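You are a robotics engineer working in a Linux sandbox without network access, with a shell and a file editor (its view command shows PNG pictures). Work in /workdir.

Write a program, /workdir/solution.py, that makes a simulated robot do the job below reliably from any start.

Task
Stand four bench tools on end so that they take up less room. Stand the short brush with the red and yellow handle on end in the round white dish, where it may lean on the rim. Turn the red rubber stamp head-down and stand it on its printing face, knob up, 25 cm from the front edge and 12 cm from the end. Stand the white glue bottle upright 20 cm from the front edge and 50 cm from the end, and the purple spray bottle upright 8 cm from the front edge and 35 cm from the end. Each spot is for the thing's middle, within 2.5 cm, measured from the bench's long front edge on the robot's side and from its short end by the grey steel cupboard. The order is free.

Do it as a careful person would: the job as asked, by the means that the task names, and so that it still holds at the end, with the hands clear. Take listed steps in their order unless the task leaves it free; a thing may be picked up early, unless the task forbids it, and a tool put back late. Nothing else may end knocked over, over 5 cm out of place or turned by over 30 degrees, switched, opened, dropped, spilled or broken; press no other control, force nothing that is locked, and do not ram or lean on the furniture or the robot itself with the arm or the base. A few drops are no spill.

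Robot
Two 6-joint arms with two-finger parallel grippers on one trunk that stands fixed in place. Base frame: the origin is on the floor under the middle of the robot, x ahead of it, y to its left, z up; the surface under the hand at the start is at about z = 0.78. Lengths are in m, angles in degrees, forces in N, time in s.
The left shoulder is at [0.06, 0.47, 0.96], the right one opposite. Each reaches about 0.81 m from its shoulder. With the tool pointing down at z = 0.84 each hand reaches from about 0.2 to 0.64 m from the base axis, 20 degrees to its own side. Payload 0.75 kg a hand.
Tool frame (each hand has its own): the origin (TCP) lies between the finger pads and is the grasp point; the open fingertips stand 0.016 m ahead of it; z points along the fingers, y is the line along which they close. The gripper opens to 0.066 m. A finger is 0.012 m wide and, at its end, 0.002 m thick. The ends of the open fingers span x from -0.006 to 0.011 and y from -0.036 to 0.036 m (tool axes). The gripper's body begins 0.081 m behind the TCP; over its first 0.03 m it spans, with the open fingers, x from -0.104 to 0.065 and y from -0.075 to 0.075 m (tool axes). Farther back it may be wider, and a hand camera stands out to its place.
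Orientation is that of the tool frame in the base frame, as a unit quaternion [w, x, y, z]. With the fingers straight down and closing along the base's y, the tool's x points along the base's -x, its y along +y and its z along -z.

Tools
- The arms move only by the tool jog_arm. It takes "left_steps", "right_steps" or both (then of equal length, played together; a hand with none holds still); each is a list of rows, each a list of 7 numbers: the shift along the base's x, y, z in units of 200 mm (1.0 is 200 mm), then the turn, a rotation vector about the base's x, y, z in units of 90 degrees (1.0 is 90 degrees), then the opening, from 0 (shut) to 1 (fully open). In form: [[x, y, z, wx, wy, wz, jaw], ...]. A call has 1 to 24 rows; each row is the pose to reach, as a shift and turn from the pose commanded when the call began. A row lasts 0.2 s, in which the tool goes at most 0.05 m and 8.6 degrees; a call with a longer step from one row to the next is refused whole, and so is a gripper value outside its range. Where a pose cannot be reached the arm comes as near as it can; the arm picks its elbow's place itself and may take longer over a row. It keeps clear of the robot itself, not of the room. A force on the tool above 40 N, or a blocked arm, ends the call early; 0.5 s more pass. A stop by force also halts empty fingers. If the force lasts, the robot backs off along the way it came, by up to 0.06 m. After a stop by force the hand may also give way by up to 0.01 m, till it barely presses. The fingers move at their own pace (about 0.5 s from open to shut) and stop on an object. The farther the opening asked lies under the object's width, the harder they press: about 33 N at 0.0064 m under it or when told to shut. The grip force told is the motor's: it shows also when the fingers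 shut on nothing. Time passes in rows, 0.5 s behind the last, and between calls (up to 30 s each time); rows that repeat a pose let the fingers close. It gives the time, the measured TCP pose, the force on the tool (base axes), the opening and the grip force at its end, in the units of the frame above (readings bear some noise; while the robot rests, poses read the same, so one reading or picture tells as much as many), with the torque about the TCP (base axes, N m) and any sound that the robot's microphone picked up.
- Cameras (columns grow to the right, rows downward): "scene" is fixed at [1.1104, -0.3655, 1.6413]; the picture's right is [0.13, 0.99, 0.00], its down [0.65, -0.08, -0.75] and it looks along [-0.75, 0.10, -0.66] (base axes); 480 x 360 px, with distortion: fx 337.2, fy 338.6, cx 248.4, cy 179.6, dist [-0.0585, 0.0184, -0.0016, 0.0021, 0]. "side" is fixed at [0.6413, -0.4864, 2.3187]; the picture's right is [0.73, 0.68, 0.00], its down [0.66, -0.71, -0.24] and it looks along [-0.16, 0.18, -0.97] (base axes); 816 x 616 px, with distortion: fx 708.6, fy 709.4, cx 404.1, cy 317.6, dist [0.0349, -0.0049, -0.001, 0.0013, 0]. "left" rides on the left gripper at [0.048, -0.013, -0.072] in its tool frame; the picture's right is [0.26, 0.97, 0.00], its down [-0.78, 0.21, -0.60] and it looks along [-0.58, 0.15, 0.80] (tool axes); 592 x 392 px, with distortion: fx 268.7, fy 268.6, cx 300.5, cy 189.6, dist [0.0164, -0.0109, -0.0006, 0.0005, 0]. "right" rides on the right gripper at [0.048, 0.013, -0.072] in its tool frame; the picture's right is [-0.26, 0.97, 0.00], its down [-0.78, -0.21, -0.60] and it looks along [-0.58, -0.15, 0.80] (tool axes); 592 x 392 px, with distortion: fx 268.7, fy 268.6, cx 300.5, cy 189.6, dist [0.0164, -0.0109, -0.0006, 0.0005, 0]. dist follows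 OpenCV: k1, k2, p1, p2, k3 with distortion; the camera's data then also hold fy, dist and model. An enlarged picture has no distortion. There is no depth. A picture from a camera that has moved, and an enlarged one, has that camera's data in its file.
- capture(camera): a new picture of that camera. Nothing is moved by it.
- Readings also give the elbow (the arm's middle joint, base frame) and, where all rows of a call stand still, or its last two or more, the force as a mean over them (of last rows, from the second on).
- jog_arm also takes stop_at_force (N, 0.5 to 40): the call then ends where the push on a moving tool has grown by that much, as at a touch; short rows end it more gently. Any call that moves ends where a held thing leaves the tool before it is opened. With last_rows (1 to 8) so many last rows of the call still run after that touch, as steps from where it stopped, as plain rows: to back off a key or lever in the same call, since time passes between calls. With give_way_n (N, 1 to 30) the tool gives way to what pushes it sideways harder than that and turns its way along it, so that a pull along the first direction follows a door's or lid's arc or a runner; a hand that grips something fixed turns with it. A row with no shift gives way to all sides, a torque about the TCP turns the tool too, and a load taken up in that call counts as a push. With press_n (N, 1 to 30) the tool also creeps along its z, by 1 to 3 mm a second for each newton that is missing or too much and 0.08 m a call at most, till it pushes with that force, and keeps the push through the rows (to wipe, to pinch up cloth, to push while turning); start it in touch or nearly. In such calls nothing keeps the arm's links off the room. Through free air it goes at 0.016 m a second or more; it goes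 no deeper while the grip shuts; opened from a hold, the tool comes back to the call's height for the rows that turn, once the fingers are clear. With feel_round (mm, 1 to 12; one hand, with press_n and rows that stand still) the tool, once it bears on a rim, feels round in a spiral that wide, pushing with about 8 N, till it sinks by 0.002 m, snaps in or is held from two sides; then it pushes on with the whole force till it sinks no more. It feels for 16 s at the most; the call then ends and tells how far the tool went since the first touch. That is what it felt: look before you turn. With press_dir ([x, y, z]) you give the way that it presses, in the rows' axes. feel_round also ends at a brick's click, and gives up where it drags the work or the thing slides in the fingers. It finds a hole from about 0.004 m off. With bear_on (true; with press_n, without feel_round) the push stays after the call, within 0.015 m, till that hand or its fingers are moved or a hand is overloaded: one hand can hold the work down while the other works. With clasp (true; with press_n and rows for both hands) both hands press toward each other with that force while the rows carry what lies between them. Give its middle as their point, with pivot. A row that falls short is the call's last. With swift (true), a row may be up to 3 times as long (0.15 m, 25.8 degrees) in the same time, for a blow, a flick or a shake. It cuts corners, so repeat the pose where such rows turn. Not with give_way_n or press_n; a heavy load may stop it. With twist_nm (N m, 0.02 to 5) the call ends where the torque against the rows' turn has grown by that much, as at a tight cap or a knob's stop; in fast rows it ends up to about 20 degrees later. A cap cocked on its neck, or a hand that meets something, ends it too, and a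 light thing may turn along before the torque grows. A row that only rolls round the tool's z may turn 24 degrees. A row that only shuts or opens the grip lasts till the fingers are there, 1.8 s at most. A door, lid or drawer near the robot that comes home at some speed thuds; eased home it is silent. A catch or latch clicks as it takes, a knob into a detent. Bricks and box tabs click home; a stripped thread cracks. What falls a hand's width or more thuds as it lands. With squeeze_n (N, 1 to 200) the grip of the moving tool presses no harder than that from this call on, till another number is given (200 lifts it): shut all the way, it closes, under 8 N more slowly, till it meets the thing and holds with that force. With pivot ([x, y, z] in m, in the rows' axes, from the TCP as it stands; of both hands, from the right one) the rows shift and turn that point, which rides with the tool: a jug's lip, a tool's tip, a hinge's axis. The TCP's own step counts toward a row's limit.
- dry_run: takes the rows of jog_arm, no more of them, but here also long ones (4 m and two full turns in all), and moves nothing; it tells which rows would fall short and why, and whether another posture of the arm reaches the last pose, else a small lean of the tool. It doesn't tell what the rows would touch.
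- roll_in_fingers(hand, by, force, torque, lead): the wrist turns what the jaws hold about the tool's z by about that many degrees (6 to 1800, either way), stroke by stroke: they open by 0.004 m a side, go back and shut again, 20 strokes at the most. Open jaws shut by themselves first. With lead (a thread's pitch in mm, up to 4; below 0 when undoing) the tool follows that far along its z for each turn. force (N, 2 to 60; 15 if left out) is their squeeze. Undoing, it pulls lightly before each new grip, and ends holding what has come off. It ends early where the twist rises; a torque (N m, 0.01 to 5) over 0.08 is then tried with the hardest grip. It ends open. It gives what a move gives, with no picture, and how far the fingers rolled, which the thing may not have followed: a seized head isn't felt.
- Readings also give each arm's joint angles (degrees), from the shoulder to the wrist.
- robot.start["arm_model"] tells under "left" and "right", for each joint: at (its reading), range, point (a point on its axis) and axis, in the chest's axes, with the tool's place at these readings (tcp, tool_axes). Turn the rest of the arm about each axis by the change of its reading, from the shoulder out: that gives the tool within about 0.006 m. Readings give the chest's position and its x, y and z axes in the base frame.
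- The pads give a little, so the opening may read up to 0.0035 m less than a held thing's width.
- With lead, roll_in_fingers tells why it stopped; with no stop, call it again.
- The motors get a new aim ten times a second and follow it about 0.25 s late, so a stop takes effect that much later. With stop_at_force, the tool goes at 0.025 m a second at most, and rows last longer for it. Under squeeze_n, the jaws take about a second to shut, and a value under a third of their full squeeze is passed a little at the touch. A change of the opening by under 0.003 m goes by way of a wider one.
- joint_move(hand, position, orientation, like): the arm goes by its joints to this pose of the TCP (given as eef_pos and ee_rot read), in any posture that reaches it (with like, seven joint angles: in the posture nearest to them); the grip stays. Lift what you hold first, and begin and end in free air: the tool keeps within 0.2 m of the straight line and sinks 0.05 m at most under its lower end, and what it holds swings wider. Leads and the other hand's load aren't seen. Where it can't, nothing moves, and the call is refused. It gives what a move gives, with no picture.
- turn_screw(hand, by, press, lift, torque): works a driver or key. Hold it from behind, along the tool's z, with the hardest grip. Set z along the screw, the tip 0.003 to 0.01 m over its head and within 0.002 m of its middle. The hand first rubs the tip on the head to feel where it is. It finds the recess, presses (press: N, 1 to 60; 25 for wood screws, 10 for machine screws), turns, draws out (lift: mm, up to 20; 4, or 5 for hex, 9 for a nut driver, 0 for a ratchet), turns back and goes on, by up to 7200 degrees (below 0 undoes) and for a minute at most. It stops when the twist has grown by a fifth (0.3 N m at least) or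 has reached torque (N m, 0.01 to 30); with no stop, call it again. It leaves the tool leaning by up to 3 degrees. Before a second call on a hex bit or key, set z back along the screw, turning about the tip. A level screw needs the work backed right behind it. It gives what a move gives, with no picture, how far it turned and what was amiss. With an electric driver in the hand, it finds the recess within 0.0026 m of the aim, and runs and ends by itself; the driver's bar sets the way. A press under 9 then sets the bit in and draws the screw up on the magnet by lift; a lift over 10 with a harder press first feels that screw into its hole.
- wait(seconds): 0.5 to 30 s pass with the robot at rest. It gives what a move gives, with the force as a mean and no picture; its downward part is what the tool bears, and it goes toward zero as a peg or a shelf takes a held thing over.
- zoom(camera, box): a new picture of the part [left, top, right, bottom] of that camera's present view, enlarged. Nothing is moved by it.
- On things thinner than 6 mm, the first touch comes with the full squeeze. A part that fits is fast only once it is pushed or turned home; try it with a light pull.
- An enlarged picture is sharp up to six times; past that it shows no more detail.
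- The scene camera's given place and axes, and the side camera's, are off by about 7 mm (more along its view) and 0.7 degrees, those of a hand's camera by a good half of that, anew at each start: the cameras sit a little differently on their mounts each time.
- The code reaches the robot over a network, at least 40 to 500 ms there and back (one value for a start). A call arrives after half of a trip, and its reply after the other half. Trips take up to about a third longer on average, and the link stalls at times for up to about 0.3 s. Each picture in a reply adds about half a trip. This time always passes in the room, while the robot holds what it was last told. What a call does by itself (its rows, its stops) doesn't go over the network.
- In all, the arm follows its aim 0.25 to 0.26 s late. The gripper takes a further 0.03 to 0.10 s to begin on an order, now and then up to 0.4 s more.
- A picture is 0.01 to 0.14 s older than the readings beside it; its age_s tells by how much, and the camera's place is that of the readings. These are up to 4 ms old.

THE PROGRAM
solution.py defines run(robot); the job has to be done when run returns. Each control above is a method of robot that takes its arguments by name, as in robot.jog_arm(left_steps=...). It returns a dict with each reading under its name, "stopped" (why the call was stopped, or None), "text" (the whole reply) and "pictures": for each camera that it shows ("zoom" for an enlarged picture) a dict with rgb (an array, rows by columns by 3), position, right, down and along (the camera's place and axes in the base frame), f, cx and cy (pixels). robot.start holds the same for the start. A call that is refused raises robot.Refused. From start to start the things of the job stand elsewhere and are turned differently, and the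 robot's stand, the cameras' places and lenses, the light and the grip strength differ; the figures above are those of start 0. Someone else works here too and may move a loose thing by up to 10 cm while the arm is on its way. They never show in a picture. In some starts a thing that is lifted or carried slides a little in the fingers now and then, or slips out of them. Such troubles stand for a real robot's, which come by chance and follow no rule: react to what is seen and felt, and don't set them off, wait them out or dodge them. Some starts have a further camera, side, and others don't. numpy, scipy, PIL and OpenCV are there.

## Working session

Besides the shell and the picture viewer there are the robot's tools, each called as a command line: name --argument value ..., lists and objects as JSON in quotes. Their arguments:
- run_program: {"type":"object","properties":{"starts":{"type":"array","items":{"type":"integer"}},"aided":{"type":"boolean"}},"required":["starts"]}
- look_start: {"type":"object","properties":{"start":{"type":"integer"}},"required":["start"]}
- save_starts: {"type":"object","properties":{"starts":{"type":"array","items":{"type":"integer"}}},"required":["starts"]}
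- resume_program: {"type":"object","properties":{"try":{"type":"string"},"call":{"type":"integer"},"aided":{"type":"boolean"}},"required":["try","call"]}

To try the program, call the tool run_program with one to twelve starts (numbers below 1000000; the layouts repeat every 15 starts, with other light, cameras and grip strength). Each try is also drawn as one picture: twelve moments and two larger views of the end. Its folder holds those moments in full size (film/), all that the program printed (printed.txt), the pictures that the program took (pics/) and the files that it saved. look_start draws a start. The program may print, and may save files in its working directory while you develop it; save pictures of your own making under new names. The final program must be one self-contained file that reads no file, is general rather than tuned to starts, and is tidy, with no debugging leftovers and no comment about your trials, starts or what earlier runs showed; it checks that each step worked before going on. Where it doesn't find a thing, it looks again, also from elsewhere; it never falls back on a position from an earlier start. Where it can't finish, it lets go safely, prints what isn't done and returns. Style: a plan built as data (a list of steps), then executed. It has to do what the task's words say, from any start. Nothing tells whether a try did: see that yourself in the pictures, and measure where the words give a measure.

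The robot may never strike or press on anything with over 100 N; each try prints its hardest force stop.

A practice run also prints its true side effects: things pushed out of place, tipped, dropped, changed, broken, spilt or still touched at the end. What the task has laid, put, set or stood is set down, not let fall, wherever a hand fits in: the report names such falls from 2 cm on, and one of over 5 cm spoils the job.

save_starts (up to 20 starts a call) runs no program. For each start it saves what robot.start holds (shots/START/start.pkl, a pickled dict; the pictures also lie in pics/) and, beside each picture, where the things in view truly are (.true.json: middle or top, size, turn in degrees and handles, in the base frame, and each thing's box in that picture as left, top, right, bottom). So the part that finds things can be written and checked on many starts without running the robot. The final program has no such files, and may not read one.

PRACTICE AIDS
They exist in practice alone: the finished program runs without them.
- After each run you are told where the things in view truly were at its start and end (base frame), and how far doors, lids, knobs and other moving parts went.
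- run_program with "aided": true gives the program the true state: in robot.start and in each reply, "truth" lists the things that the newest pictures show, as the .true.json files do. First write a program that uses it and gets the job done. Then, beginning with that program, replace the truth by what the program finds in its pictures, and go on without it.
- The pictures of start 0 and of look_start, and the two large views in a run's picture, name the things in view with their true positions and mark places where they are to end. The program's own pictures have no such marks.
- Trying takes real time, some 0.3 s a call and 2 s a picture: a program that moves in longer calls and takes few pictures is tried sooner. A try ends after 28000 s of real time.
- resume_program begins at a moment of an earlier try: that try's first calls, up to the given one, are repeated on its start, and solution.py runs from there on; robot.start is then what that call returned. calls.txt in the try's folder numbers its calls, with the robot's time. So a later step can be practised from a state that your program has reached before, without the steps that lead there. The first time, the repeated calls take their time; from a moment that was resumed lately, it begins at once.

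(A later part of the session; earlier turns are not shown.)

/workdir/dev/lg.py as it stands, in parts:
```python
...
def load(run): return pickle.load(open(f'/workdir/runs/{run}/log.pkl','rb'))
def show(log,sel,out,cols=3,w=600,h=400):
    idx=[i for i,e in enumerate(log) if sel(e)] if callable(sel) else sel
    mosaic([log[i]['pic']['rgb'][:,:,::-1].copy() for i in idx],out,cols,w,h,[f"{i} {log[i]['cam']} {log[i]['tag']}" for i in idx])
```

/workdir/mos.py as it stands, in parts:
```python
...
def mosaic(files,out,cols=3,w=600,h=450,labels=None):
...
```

View /workdir/v/a.png

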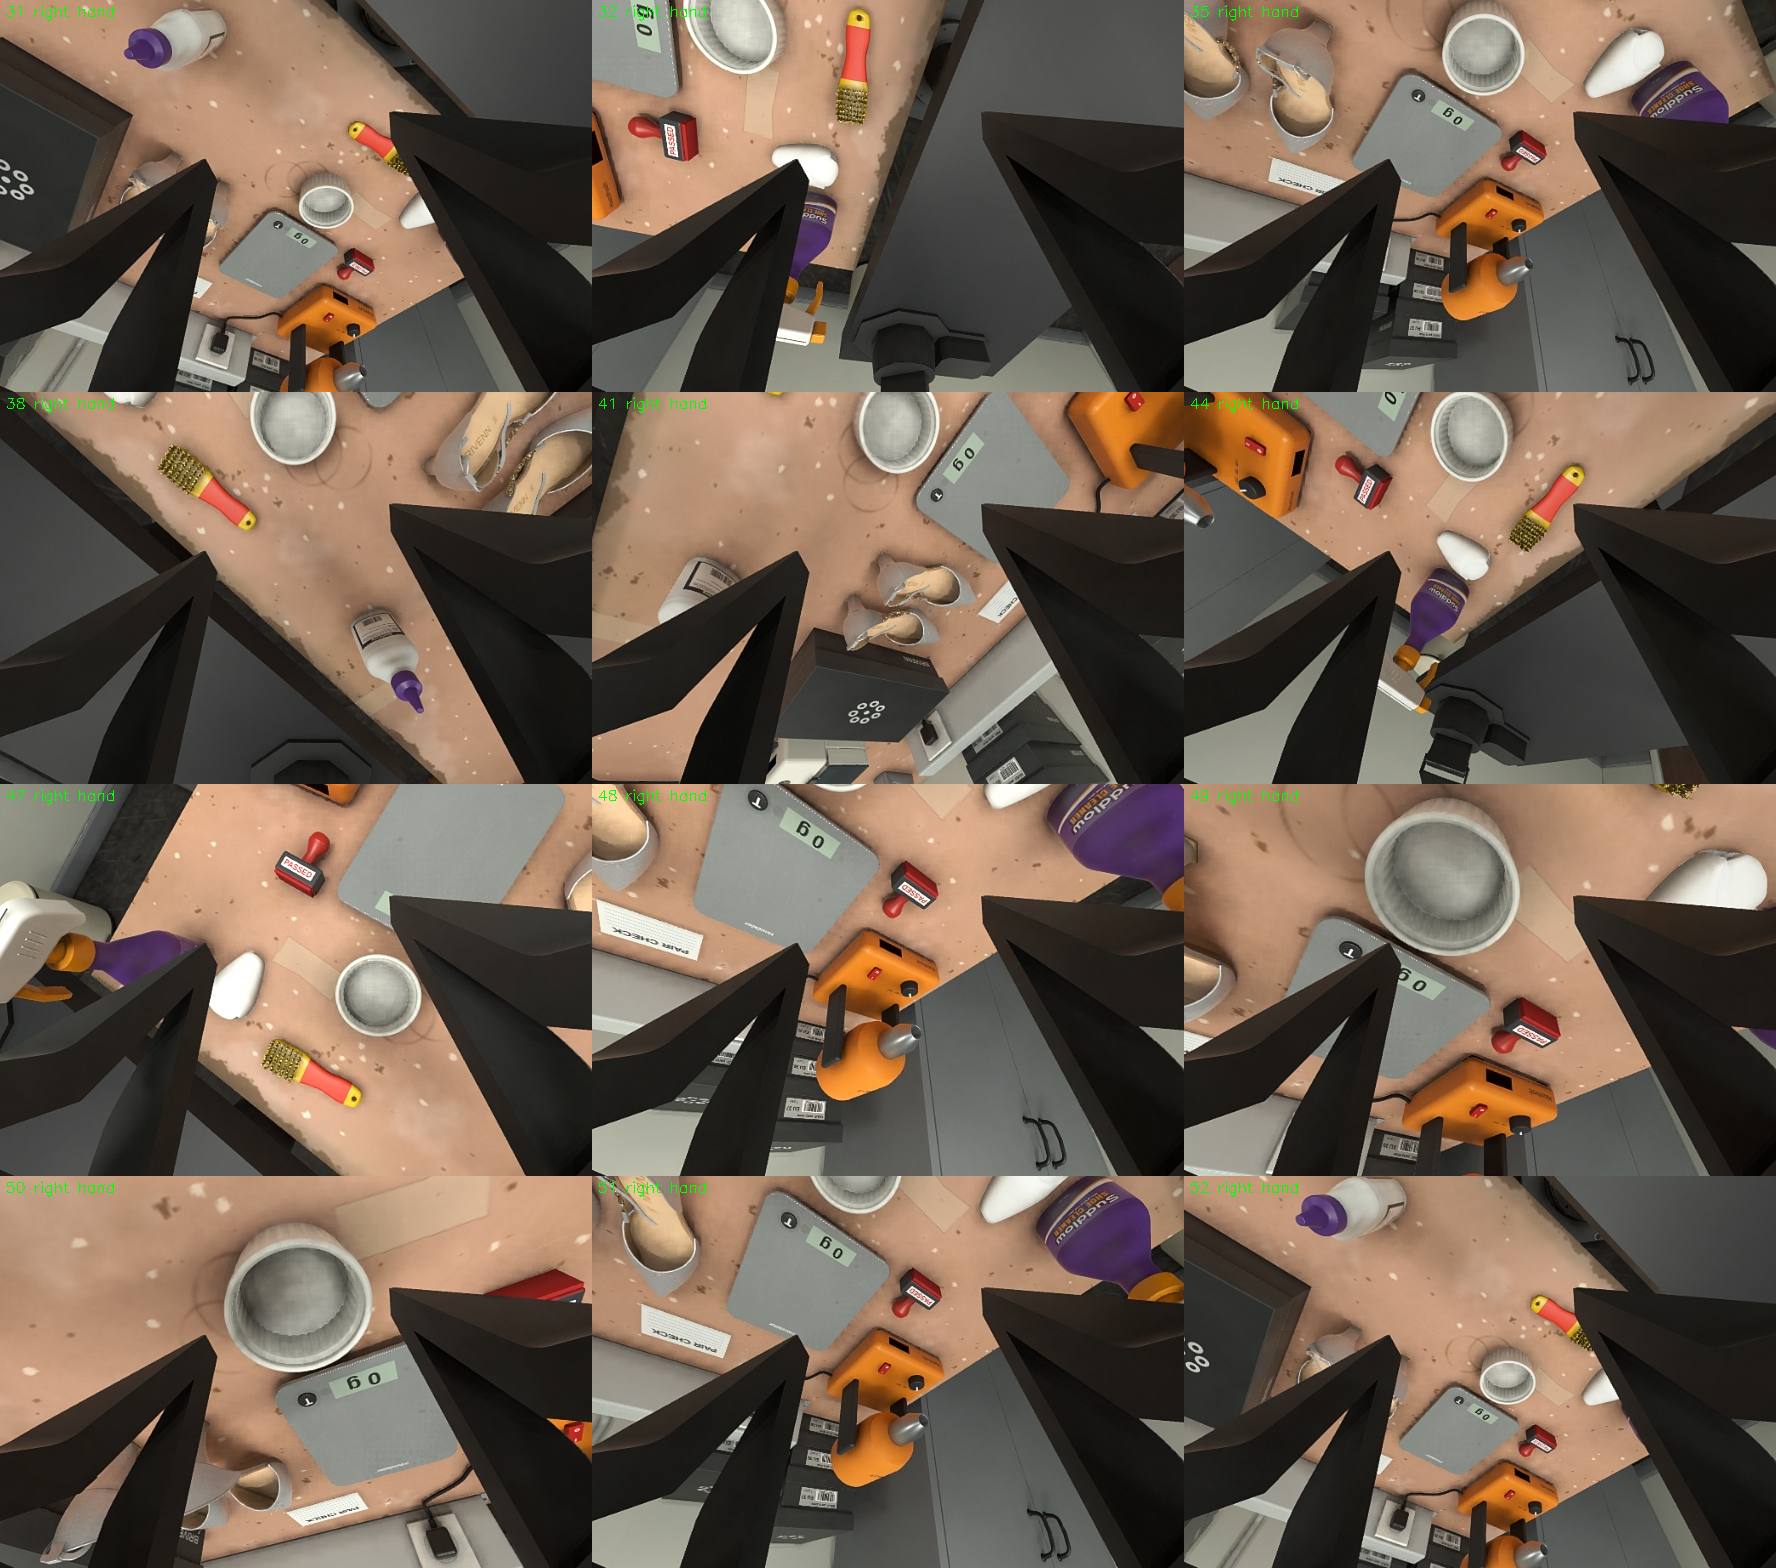

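View /workdir/v/b.png

```text
read_image /workdir/v/b.png failed: ret.returncode=1, ret.stderr=b'convert: the picture is 1280x4800 pixels; each side may be at most 4096\n'
```

```bash
cd /workdir; python3 -c "
from dev.lg import *
L=load('005_start0')['log']
idx=[i for i,e in enumerate(L) if e['tag']=='gripper' and i>30]
show(L,idx[:9],'v/b.png',3,560,420)
"
```

```text
(no output)
```

View /workdir/v/b.png

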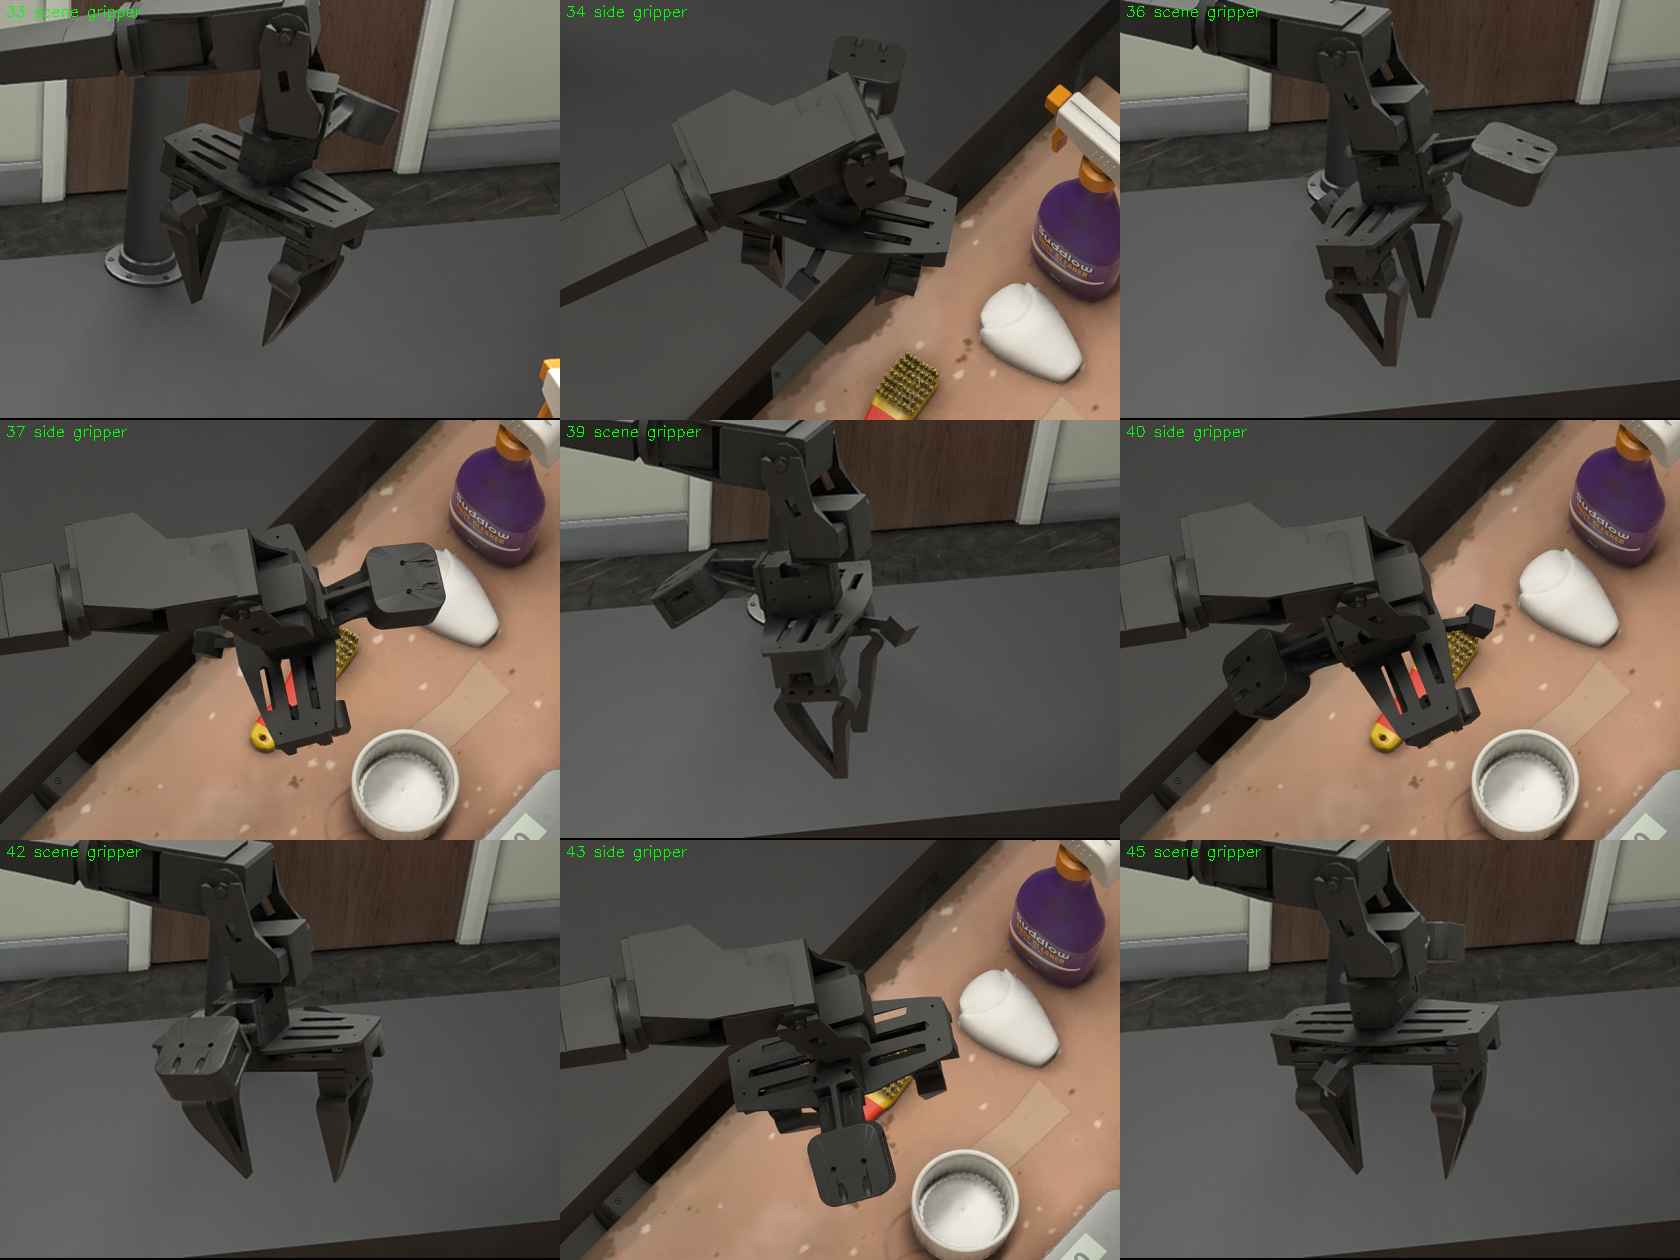

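```bash
cd /workdir; cat > dev/vis0.py <<'E'
import numpy as np, cv2
from scipy.spatial.transform import Rotation as Rot
from scipy import ndimage
from scipy.optimize import least_squares
TOP=0.78
def ex(w): return Rot.from_rotvec(w).as_matrix()
def rv(R): return Rot.from_matrix(R).as_rotvec()
class View:
    def __init__(s,pic):
        s.rgb=pic['rgb']; s.p=np.array(pic['position'],float)
        u,_,vt=np.linalg.svd(np.array([pic['right'],pic['down'],pic['along']]).T); s.R=u@vt
        s.f=np.array([pic['f'],pic.get('fy',pic['f'])]); s.c=np.array([pic['cx'],pic['cy']])
        s.k=np.array(pic.get('dist',np.zeros(5)),float)
    def project(s,X):
        d=(np.asarray(X)-s.p)@s.R
        z=np.maximum(d[...,2],1e-3); x=np.clip(d[...,0]/z,-1.8,1.8); y=np.clip(d[...,1]/z,-1.8,1.8)
        k1,k2,p1,p2,k3=s.k; r=x*x+y*y; g=1+r*(k1+r*(k2+r*k3))
        return np.stack([x*g+2*p1*x*y+p2*(r+2*x*x),y*g+p1*(r+2*y*y)+2*p2*x*y],-1)*s.f+s.c
    def local(s,uv):
        K=np.array([[s.f[0],0,s.c[0]],[0,s.f[1],s.c[1]],[0,0,1]])
        n=cv2.undistortPoints(np.asarray(uv,float).reshape(-1,1,2),K,s.k).reshape(-1,2)
        return np.c_[n,np.ones(len(n))]
    def ground(s,uv,z=TOP):
        d=s.local(uv)@s.R.T
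        return s.p+d*((z-s.p[2])/d[:,2:])
X0,Y0,NX,NY=0.1,-0.6,800,1150
GRID=np.stack([*np.meshgrid(X0+np.arange(NX)*1e-3,Y0+np.arange(NY)*1e-3,indexing='ij'),np.full((NX,NY),TOP)],-1)
def ortho(v,z=TOP):
    uv=v.project(GRID+[0,0,z-TOP]).astype(np.float32)
    H,W=v.rgb.shape[:2]
    ok=(uv[...,0]>1)&(uv[...,0]<W-2)&(uv[...,1]>1)&(uv[...,1]<H-2)&((GRID-v.p)@v.R[:,2]>0.02)
    return cv2.remap(v.rgb,uv[...,0],uv[...,1],cv2.INTER_LINEAR)*ok[...,None].astype(np.uint8),ok
def benchmask(im,ok):
    f=cv2.GaussianBlur(im.astype(np.float32),(0,0),1)+4
    l=np.log(f); a=l[...,0]-l[...,1]; b=l[...,1]-l[...,2]; g=l.mean(-1)
    m=ok&(a>0.12)&(a<0.6)&(b>0.05)&(b<0.45)&(g>4.0)
    if m.sum()<500: return m&False
    a0,b0,g0=[np.median(c[m]) for c in (a,b,g)]
    m=ok&(abs(a-a0)<0.14)&(abs(b-b0)<0.11)&(g>g0-0.6)
    m=cv2.morphologyEx(m.astype(np.uint8),cv2.MORPH_OPEN,np.ones((3,3),np.uint8))
    lab,n=ndimage.label(m==0); area=np.bincount(lab.ravel())
    m=(m>0)|(area[lab]<250)
    return cv2.erode(m.astype(np.uint8),np.ones((7,7),np.uint8))>0
def texture(im,m):
    g=np.log(im.astype(np.float32)[...,1:].mean(-1)+4); w=m.astype(np.float32)
    bl=lambda s: cv2.GaussianBlur(g*w,(0,0),s)/(cv2.GaussianBlur(w,(0,0),s)+1e-4)
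    return np.tanh((bl(1.2)-bl(5))/0.08)*w
E
python3 -c "
from dev.lg import *
from dev.vis0 import *
L=load('005_start0')['log']
ims=[]
for idx in ([2,3,4],[7,8,9],[31],[49]):
    I=np.zeros((NX,NY,3),np.uint8);O=np.zeros((NX,NY),bool)
    for i in idx:
        im,ok=ortho(View(L[i]['pic'])); I[ok]=im[ok]; O|=ok
    m=benchmask(I,O); t=texture(I,m)
    ims+= [I[50:600,:,::-1].copy(),cv2.cvtColor(((t*127+128)*m).astype(np.uint8),cv2.COLOR_GRAY2BGR)[50:600]]
mosaic(ims,'v/a.png',2,920,440)
"
```

```text
(no output)
```

View /workdir/v/a.png

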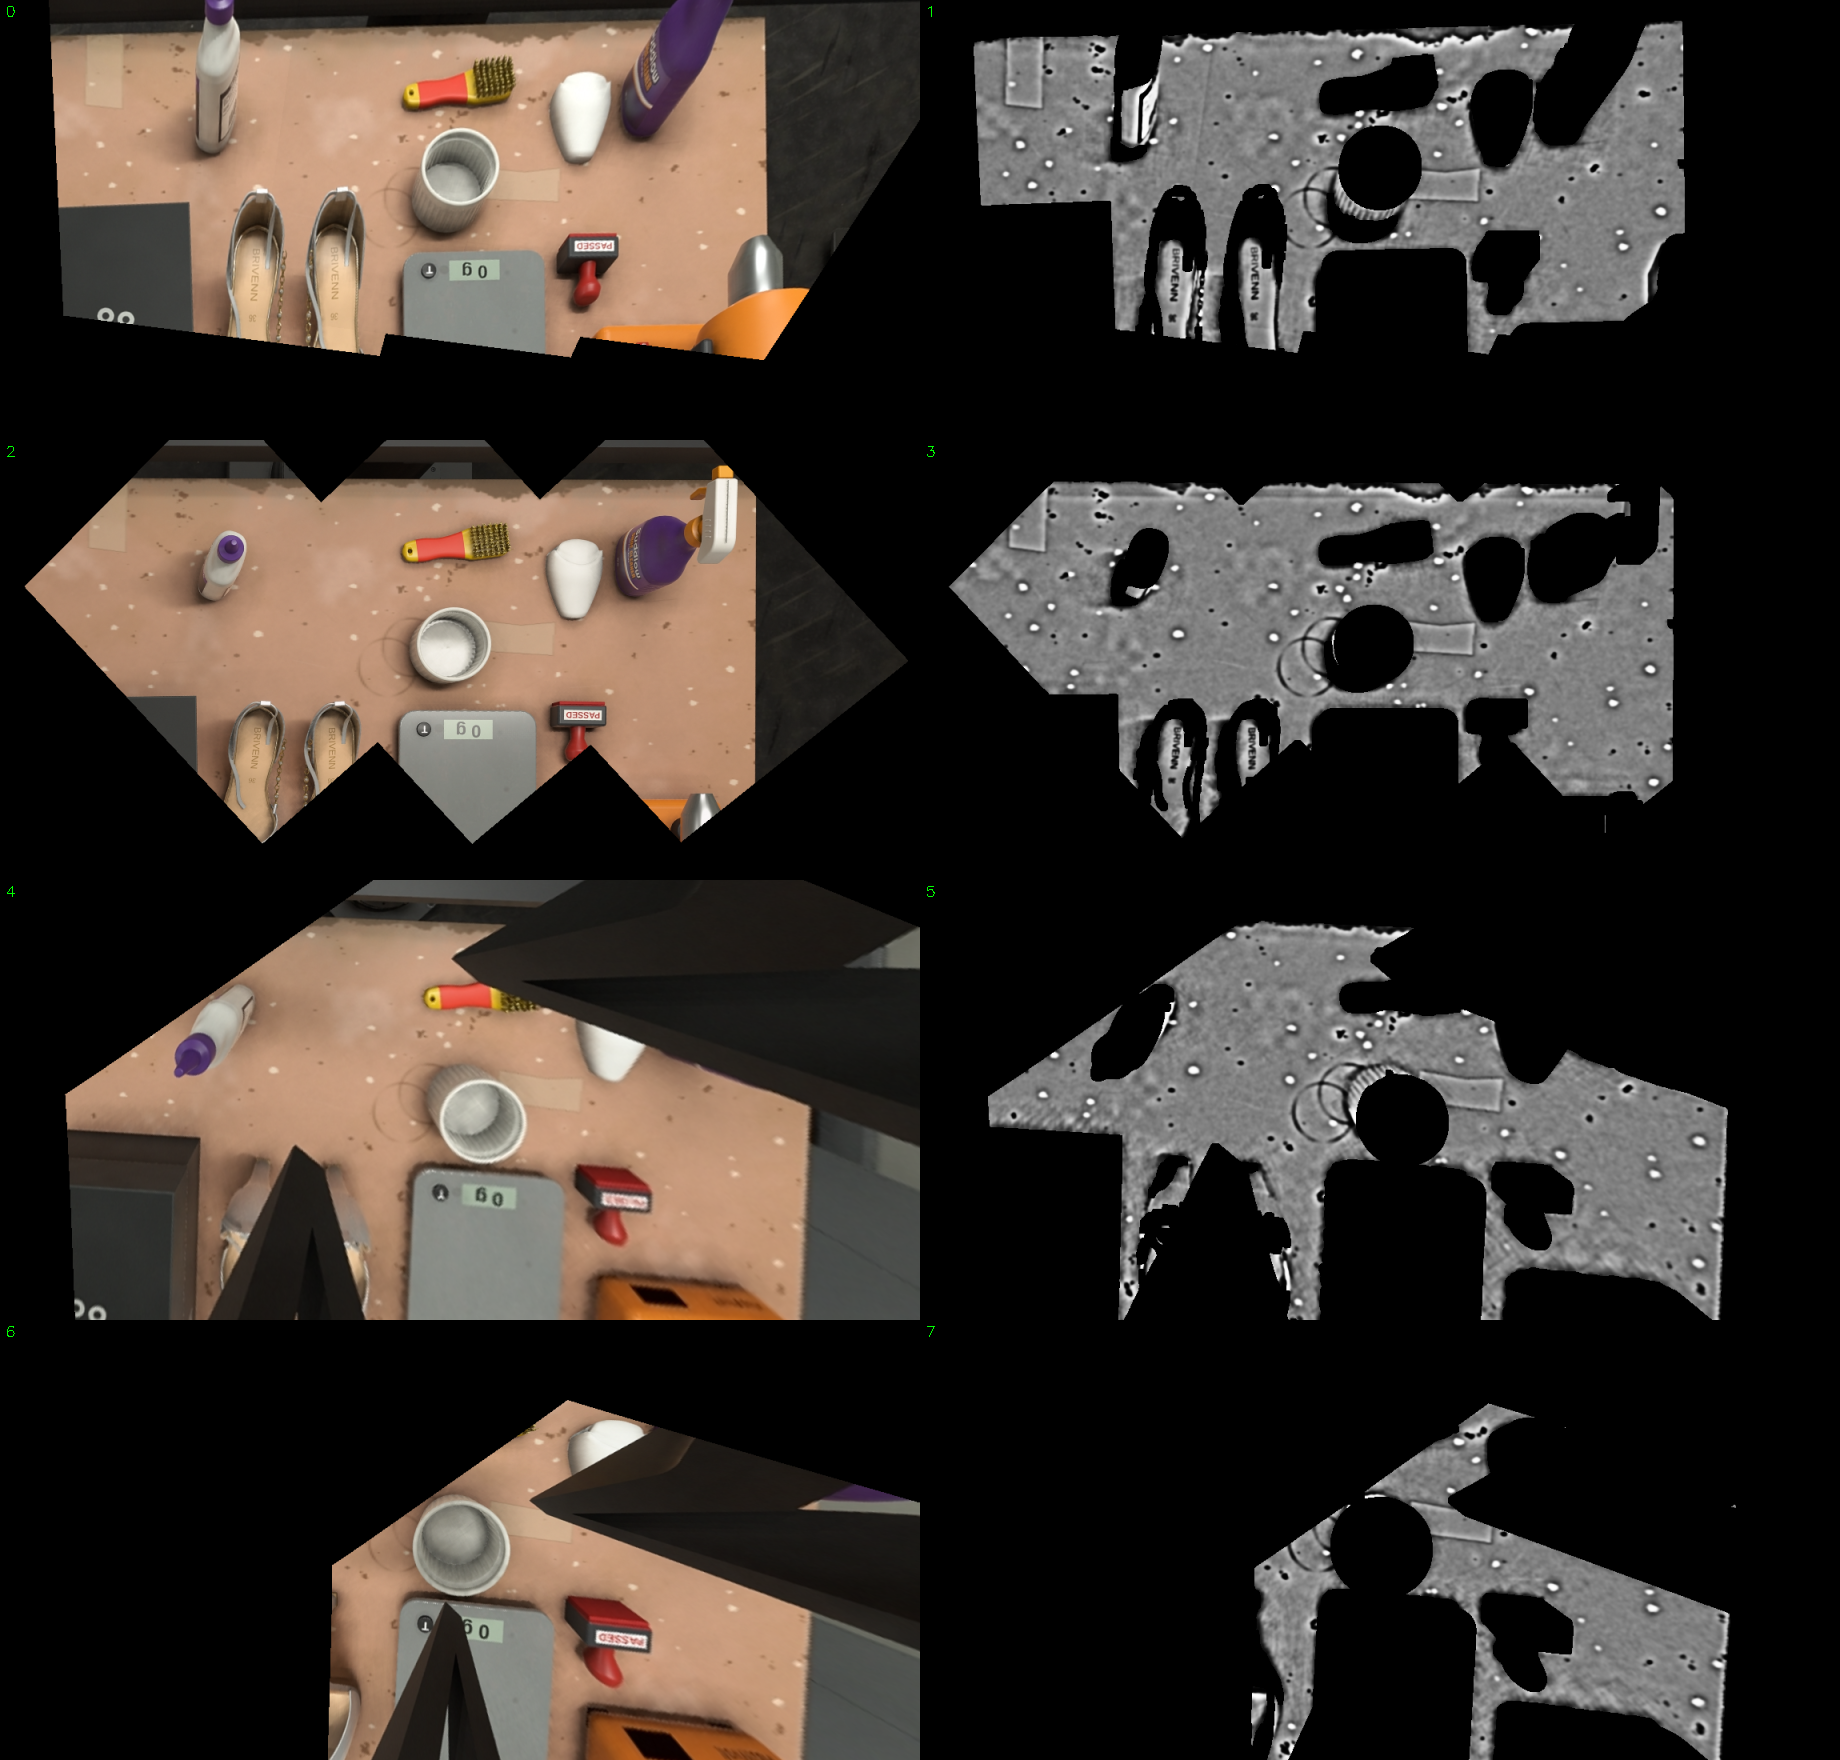

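```bash
cd /workdir; cat > dev/vis1.py <<'E'
from dev.vis0 import *
from scipy.spatial import cKDTree
def specks(v):
    im,ok=ortho(v)
    d=GRID-v.p; rng=np.linalg.norm(d,axis=-1); foot=(d@v.R[:,2])**2/rng/v.f[0]*rng/abs(d[...,2])
    m=benchmask(im,ok)&(foot<0.0045)
    g=np.log(im.astype(np.float32)[...,1:].mean(-1)+4); w=m.astype(np.float32)
    bl=lambda s: cv2.GaussianBlur(g*w,(0,0),s)/(cv2.GaussianBlur(w,(0,0),s)+1e-4)
    t=(bl(2.0)-bl(6))
    inner=cv2.erode(m.astype(np.uint8),np.ones((9,9),np.uint8))>0
    out=[]
    for sg in (1,-1):
        u=sg*t
        i,j=np.nonzero((u==cv2.dilate(u,np.ones((7,7),np.uint8)))&(u>0.025)&inner)
        k=(i>2)&(j>2)&(i<NX-3)&(j<NY-3); i,j=i[k],j[k]
        gx=(u[i+1,j]-u[i-1,j])/2; gy=(u[i,j+1]-u[i,j-1])/2
        a=u[i+1,j]+u[i-1,j]-2*u[i,j]; c=u[i,j+1]+u[i,j-1]-2*u[i,j]; b=(u[i+1,j+1]+u[i-1,j-1]-u[i+1,j-1]-u[i-1,j+1])/4
        det=a*c-b*b; k=det>0.16*(a+c)**2
        det=np.where(k,det,1)
        x=X0+(i-(c*gx-b*gy)/det)*1e-3; y=Y0+(j-(a*gy-b*gx)/det)*1e-3
        out.append(np.c_[x,y,np.full(len(x),TOP),np.full(len(x),sg),u[i,j],foot[i,j]][k])
    out=np.vstack(out)
    ray=(out[:,:3]-v.p)@v.R
    return dict(ray=ray/np.linalg.norm(ray,axis=1,keepdims=True),sign=out[:,3],amp=out[:,4],sig=0.0003+0.2*out[:,5])
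def drop(p,R,ray):
    d=ray@R.T
    return p[:2]+d[:,:2]*((TOP-p[2])/np.minimum(d[:,2:],-0.05))
def posed(v,x,piv):
    D=ex(x[3:]); return piv+D@(v.p-piv)+x[:3],D@v.R
def register(v,s,marks,piv,sp,sr,tries=300):
    """marks: (n,3) x,y,sign"""
    if len(s['ray'])<5: return None
    rng=np.random.default_rng(0); tree=cKDTree(marks)
    h=v.p[2]-TOP; reach=min(0.08,3*np.hypot(sp,0.5*sr*h)); cell=0.004; nb=int(2*reach/cell)+1
    same=s['sign'][:,None]==marks[:,2]
    cands=[]
    for k in range(tries):
        x=np.r_[0,0,rng.normal()*sp,rng.normal(size=3)*sr]*(k>0)
        g=drop(*posed(v,x,piv),s['ray'])
        d=(marks[None,:,:2]-g[:,None])[same]; d=d[(abs(d)<reach).all(1)]
        ij=((d+reach)/cell).astype(int)
        H=np.bincount(ij[:,0]*nb+ij[:,1],minlength=nb*nb).reshape(nb,nb)
        H=H[1:,1:]+H[:-1,1:]+H[1:,:-1]+H[:-1,:-1]
        a=np.unravel_index(H.argmax(),H.shape); x[:2]=(np.array(a)+1)*cell-reach
        cands.append((H.max(),x))
    cands.sort(key=lambda c:-c[0]); best=None; W=1/np.r_[[sp]*3,[sr]*3]
    for _,x in cands[:8]:
        for tol in (0.007,0.005,0.004,0.003,0.002,0.002,0.002):
            g=drop(*posed(v,x,piv),s['ray']); dist,j=tree.query(np.c_[g,s['sign']]); k=dist<tol
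            if k.sum()<3: break
            J=np.stack([(drop(*posed(v,x+e,piv),s['ray'][k])-g[k])/1e-5 for e in np.eye(6)*1e-5],-1)/s['sig'][k,None,None]
            r=(marks[j[k],:2]-g[k])/s['sig'][k,None]; w=1/(1+(r**2).sum(1)/(2+tol/0.001))
            A=np.einsum('n,nia,nib->ab',w,J,J)+np.diag(W*W)
            x=x+np.linalg.solve(A,np.einsum('n,nia,ni->a',w,J,r)-W*W*x)
        else:
            if best is None or k.sum()>best['n']: best=dict(n=k.sum(),x=x,cov=np.linalg.inv(A),i=np.nonzero(k)[0],j=j[k],rms=np.sqrt((dist[k]**2).mean()))
    return best
E
cat > /tmp/t.py <<'E'
import sys; sys.path.insert(0,'/workdir')
from dev.lg import *
from dev.vis1 import *
import time
np.set_printoptions(precision=1,suppress=True,linewidth=170)
L=load('005_start0')['log']
M=[]
for i in (7,8,9):
    v=View(L[i]['pic']); s=specks(v); g=np.c_[drop(v.p,v.R,s['ray']),s['sign']]
    if len(M): g=g[cKDTree(M).query(g)[0]>0.003]; M=np.vstack([M,g])
    else: M=g
print(len(M))
for i,e in enumerate(L):
    if e['tag'] not in('hand','tile'): continue
    t=time.time()
    v=View(e['pic']); s=specks(v); t1=time.time()
    if e['tag']=='hand':
        b=register(v,s,M,np.array(e['read'][e['cam']+'_eef_pos']),0.01,np.radians(4)); q=np.delete(e['read'][e['cam']+'_joint angles'],2)
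    else: b=register(v,s,M,v.p,0.01,np.radians(1));q=''
    if b is None: print(i,'none',len(s['ray'])); continue
    print(i,e['cam'],len(s['ray']),b['n'],round(b['rms']*1e3,2),b['x'][:3]*1e3,np.degrees(b['x'][3:]),np.sqrt(np.diag(b['cov']))*[1e3,1e3,1e3,57,57,57],q,round(t1-t,2),round(time.time()-t1,2))
E
python3 /tmp/t.py
```

```text
161
2 scene 101 55 0.31 [-6.6  0.2 -6.4] [-0.7 -0.2 -0.9] [1.  1.7 1.4 0.1 0.1 0.1]  0.38 0.25
3 scene 93 51 0.45 [-5.4  0.5 -7.3] [-0.7 -0.2 -0.9] [1.1 1.6 1.6 0.1 0.1 0.1]  0.38 0.24
4 scene 45 31 0.23 [-5.3  0.8 -7.9] [-0.7 -0.2 -0.9] [1.5 1.9 1.9 0.1 0.1 0.1]  0.38 0.11
7 side 78 78 0.0 [ 0. -0.  0.] [ 0.  0. -0.] [4.1 3.6 1.2 0.1 0.2 0. ]  0.36 0.2
8 side 66 66 0.07 [-0.8  0.7  0.3] [-0. -0.  0.] [3.1 3.2 1.8 0.1 0.1 0. ]  0.36 0.12
9 side 44 44 0.09 [-0.6 -0.4 -0.1] [ 0. -0. -0.] [3.2 3.  1.9 0.1 0.1 0. ]  0.26 0.13
10 left 122 59 0.51 [ 3.7 -5.  -2.3] [ 1.8 -3.3 -3.3] [0.6 0.3 0.4 0.  0.1 0. ] [54.  -5.6 87.9  1.1 98.   4.3] 0.39 0.27
11 left 81 39 0.38 [ 3.4 -9.9 -3.5] [ 1.1 -3.4 -3. ] [1.  0.4 0.8 0.1 0.2 0. ] [ 65.2  22.9  54.    0.9 104.2 -54.4] 0.4 0.19
14 left 122 31 0.32 [ 1.7 -5.9 -2.6] [ 2.4 -3.9 -3.5] [0.8 0.4 0.5 0.1 0.1 0.1] [51.8 10.  77.4  0.4 74.7  1.2] 0.35 0.2
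17 left 90 59 0.38 [  0.8 -14.   -0.9] [ 2.6 -3.4 -3.5] [0.6 0.4 0.2 0.1 0.1 0. ] [  52.5    9.8   75.7   -1.8   76.5 -166.5] 0.33 0.23
20 left 127 45 0.34 [  3.9 -10.6  -0.5] [ 2.3 -3.7 -3.4] [0.9 0.4 0.5 0.1 0.1 0.1] [ 52.    9.8  75.7  -0.2  76.7 -88.7] 0.32 0.23
23 left 97 25 0.27 [-3.3 -8.  -3.5] [ 2.5 -3.9 -3.5] [1.1 1.1 0.5 0.2 0.2 0.1] [52.5  9.4 78.2 -1.5 73.7 92.4] 0.41 0.21
26 left 179 71 0.38 [ -9.  -14.8  -3.6] [ 3.7 -4.3 -3.3] [0.4 0.3 0.2 0.  0.1 0. ] [ 57.1  13.6  85.  175.5 -29.9  -8. ] 0.36 0.41
27 left 79 11 0.24 [ -8.3 -17.9  -5.9] [ 4.1 -4.2 -1.6] [4.7 2.5 5.5 0.6 0.6 0.2] [ 55.6  19.9  72.3 176.4  -5.8 -52.4] 0.4 0.21
28 left 111 15 0.31 [-12.6 -17.1  -4.9] [ 3.6 -4.8 -2.4] [2.  0.9 2.7 0.3 0.4 0.1] [ 59.3  26.9  78.7 116.8  -4.2   9.4] 0.4 0.25
29 left 94 15 0.15 [-12.8 -16.9  -5.4] [ 3.6 -4.8 -2.4] [2.  0.9 2.8 0.3 0.4 0.1] [ 59.1  26.9  79.2 118.2  -2.3   6.5] 0.43 0.25
30 left 85 21 0.33 [ -5.1 -12.    6.2] [ 3.  -3.1 -1.2] [1.9 1.9 1.  0.2 0.2 0.1] [ 82.8   1.2  77.3 117.7 -91.5  20.5] 0.42 0.21
31 right 144 61 0.46 [ 1.9 -8.7 -2.5] [-2.9 -0.   2.4] [0.8 0.3 0.4 0.  0.1 0. ] [54.1 -5.8 88.3  0.8 97.7  4.5] 0.37 0.33
32 right 75 38 0.25 [ 1.4 -9.2 -2. ] [-2.9 -0.5  2.2] [0.6 0.8 0.7 0.2 0.1 0. ] [ 65.2  22.1  55.4   1.1 103.5 -54.2] 0.4 0.2
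35 right 118 28 0.46 [ 2.1 -7.2 -5.3] [-3.3 -0.4  2.4] [0.7 0.6 0.7 0.1 0.1 0.1] [52.   9.8 77.7  0.3 74.1  1.2] 0.39 0.28
38 right 135 60 0.48 [  3.5 -10.5  -4.8] [-3.1 -0.4  2.3] [0.8 0.4 0.3 0.1 0.2 0. ] [ 52.7   9.6  77.   -1.7  75.8 172.4] 0.36 0.31
41 right 144 29 0.38 [ 3.8 -8.8 -4.3] [-3.2 -0.4  2.3] [0.7 0.6 0.5 0.1 0.1 0. ] [52.7  9.6 77.7 -2.  74.  93.5] 0.31 0.22
44 right 81 53 0.32 [ 0.9 -8.6 -4.8] [-3.4 -0.6  2.3] [0.6 0.5 0.5 0.1 0.1 0. ] [ 51.7   9.3  76.7   0.3  76.2 -87.9] 0.28 0.15
47 right 104 59 0.32 [ 3.1 -7.3 -7.8] [-3.7 -1.4  1.8] [0.6 0.4 0.3 0.1 0.1 0. ] [  55.6   16.6   79.6   -7.4   40.6 -159.7] 0.33 0.17
48 right 69 20 0.24 [ 1.9 -7.2 -4.7] [-3.4 -0.5  2. ] [1.  0.8 1.3 0.2 0.2 0.1] [54.5 34.1 44.2 -0.9 82.1  3.7] 0.3 0.18
49 right 64 21 0.27 [ 1.4 -7.6 -4.1] [-3.1 -0.2  2.8] [0.6 0.4 0.3 0.1 0.2 0.1] [54.  34.7 67.4 -0.1 69.1  3.8] 0.35 0.12
50 right 64 17 0.33 [ 3.1 -8.5 -4.3] [-3.  -0.1  2.9] [0.7 0.3 0.2 0.1 0.3 0.1] [54.3 34.7 68.9 -1.  67.9 64.1] 0.34 0.17
51 right 95 21 0.26 [ 2.1 -7.4 -5.8] [-3.3 -0.4  2. ] [1.1 0.8 1.5 0.2 0.2 0.1] [54.4 28.8 47.  -0.9 86.8  4.6] 0.4 0.23
52 right 148 65 0.59 [ 2.2 -8.2 -2.6] [-2.9 -0.   2.4] [0.7 0.3 0.4 0.  0.1 0. ] [55.  -4.1 87.4  0.5 97.   4.7] 0.42 0.37
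```

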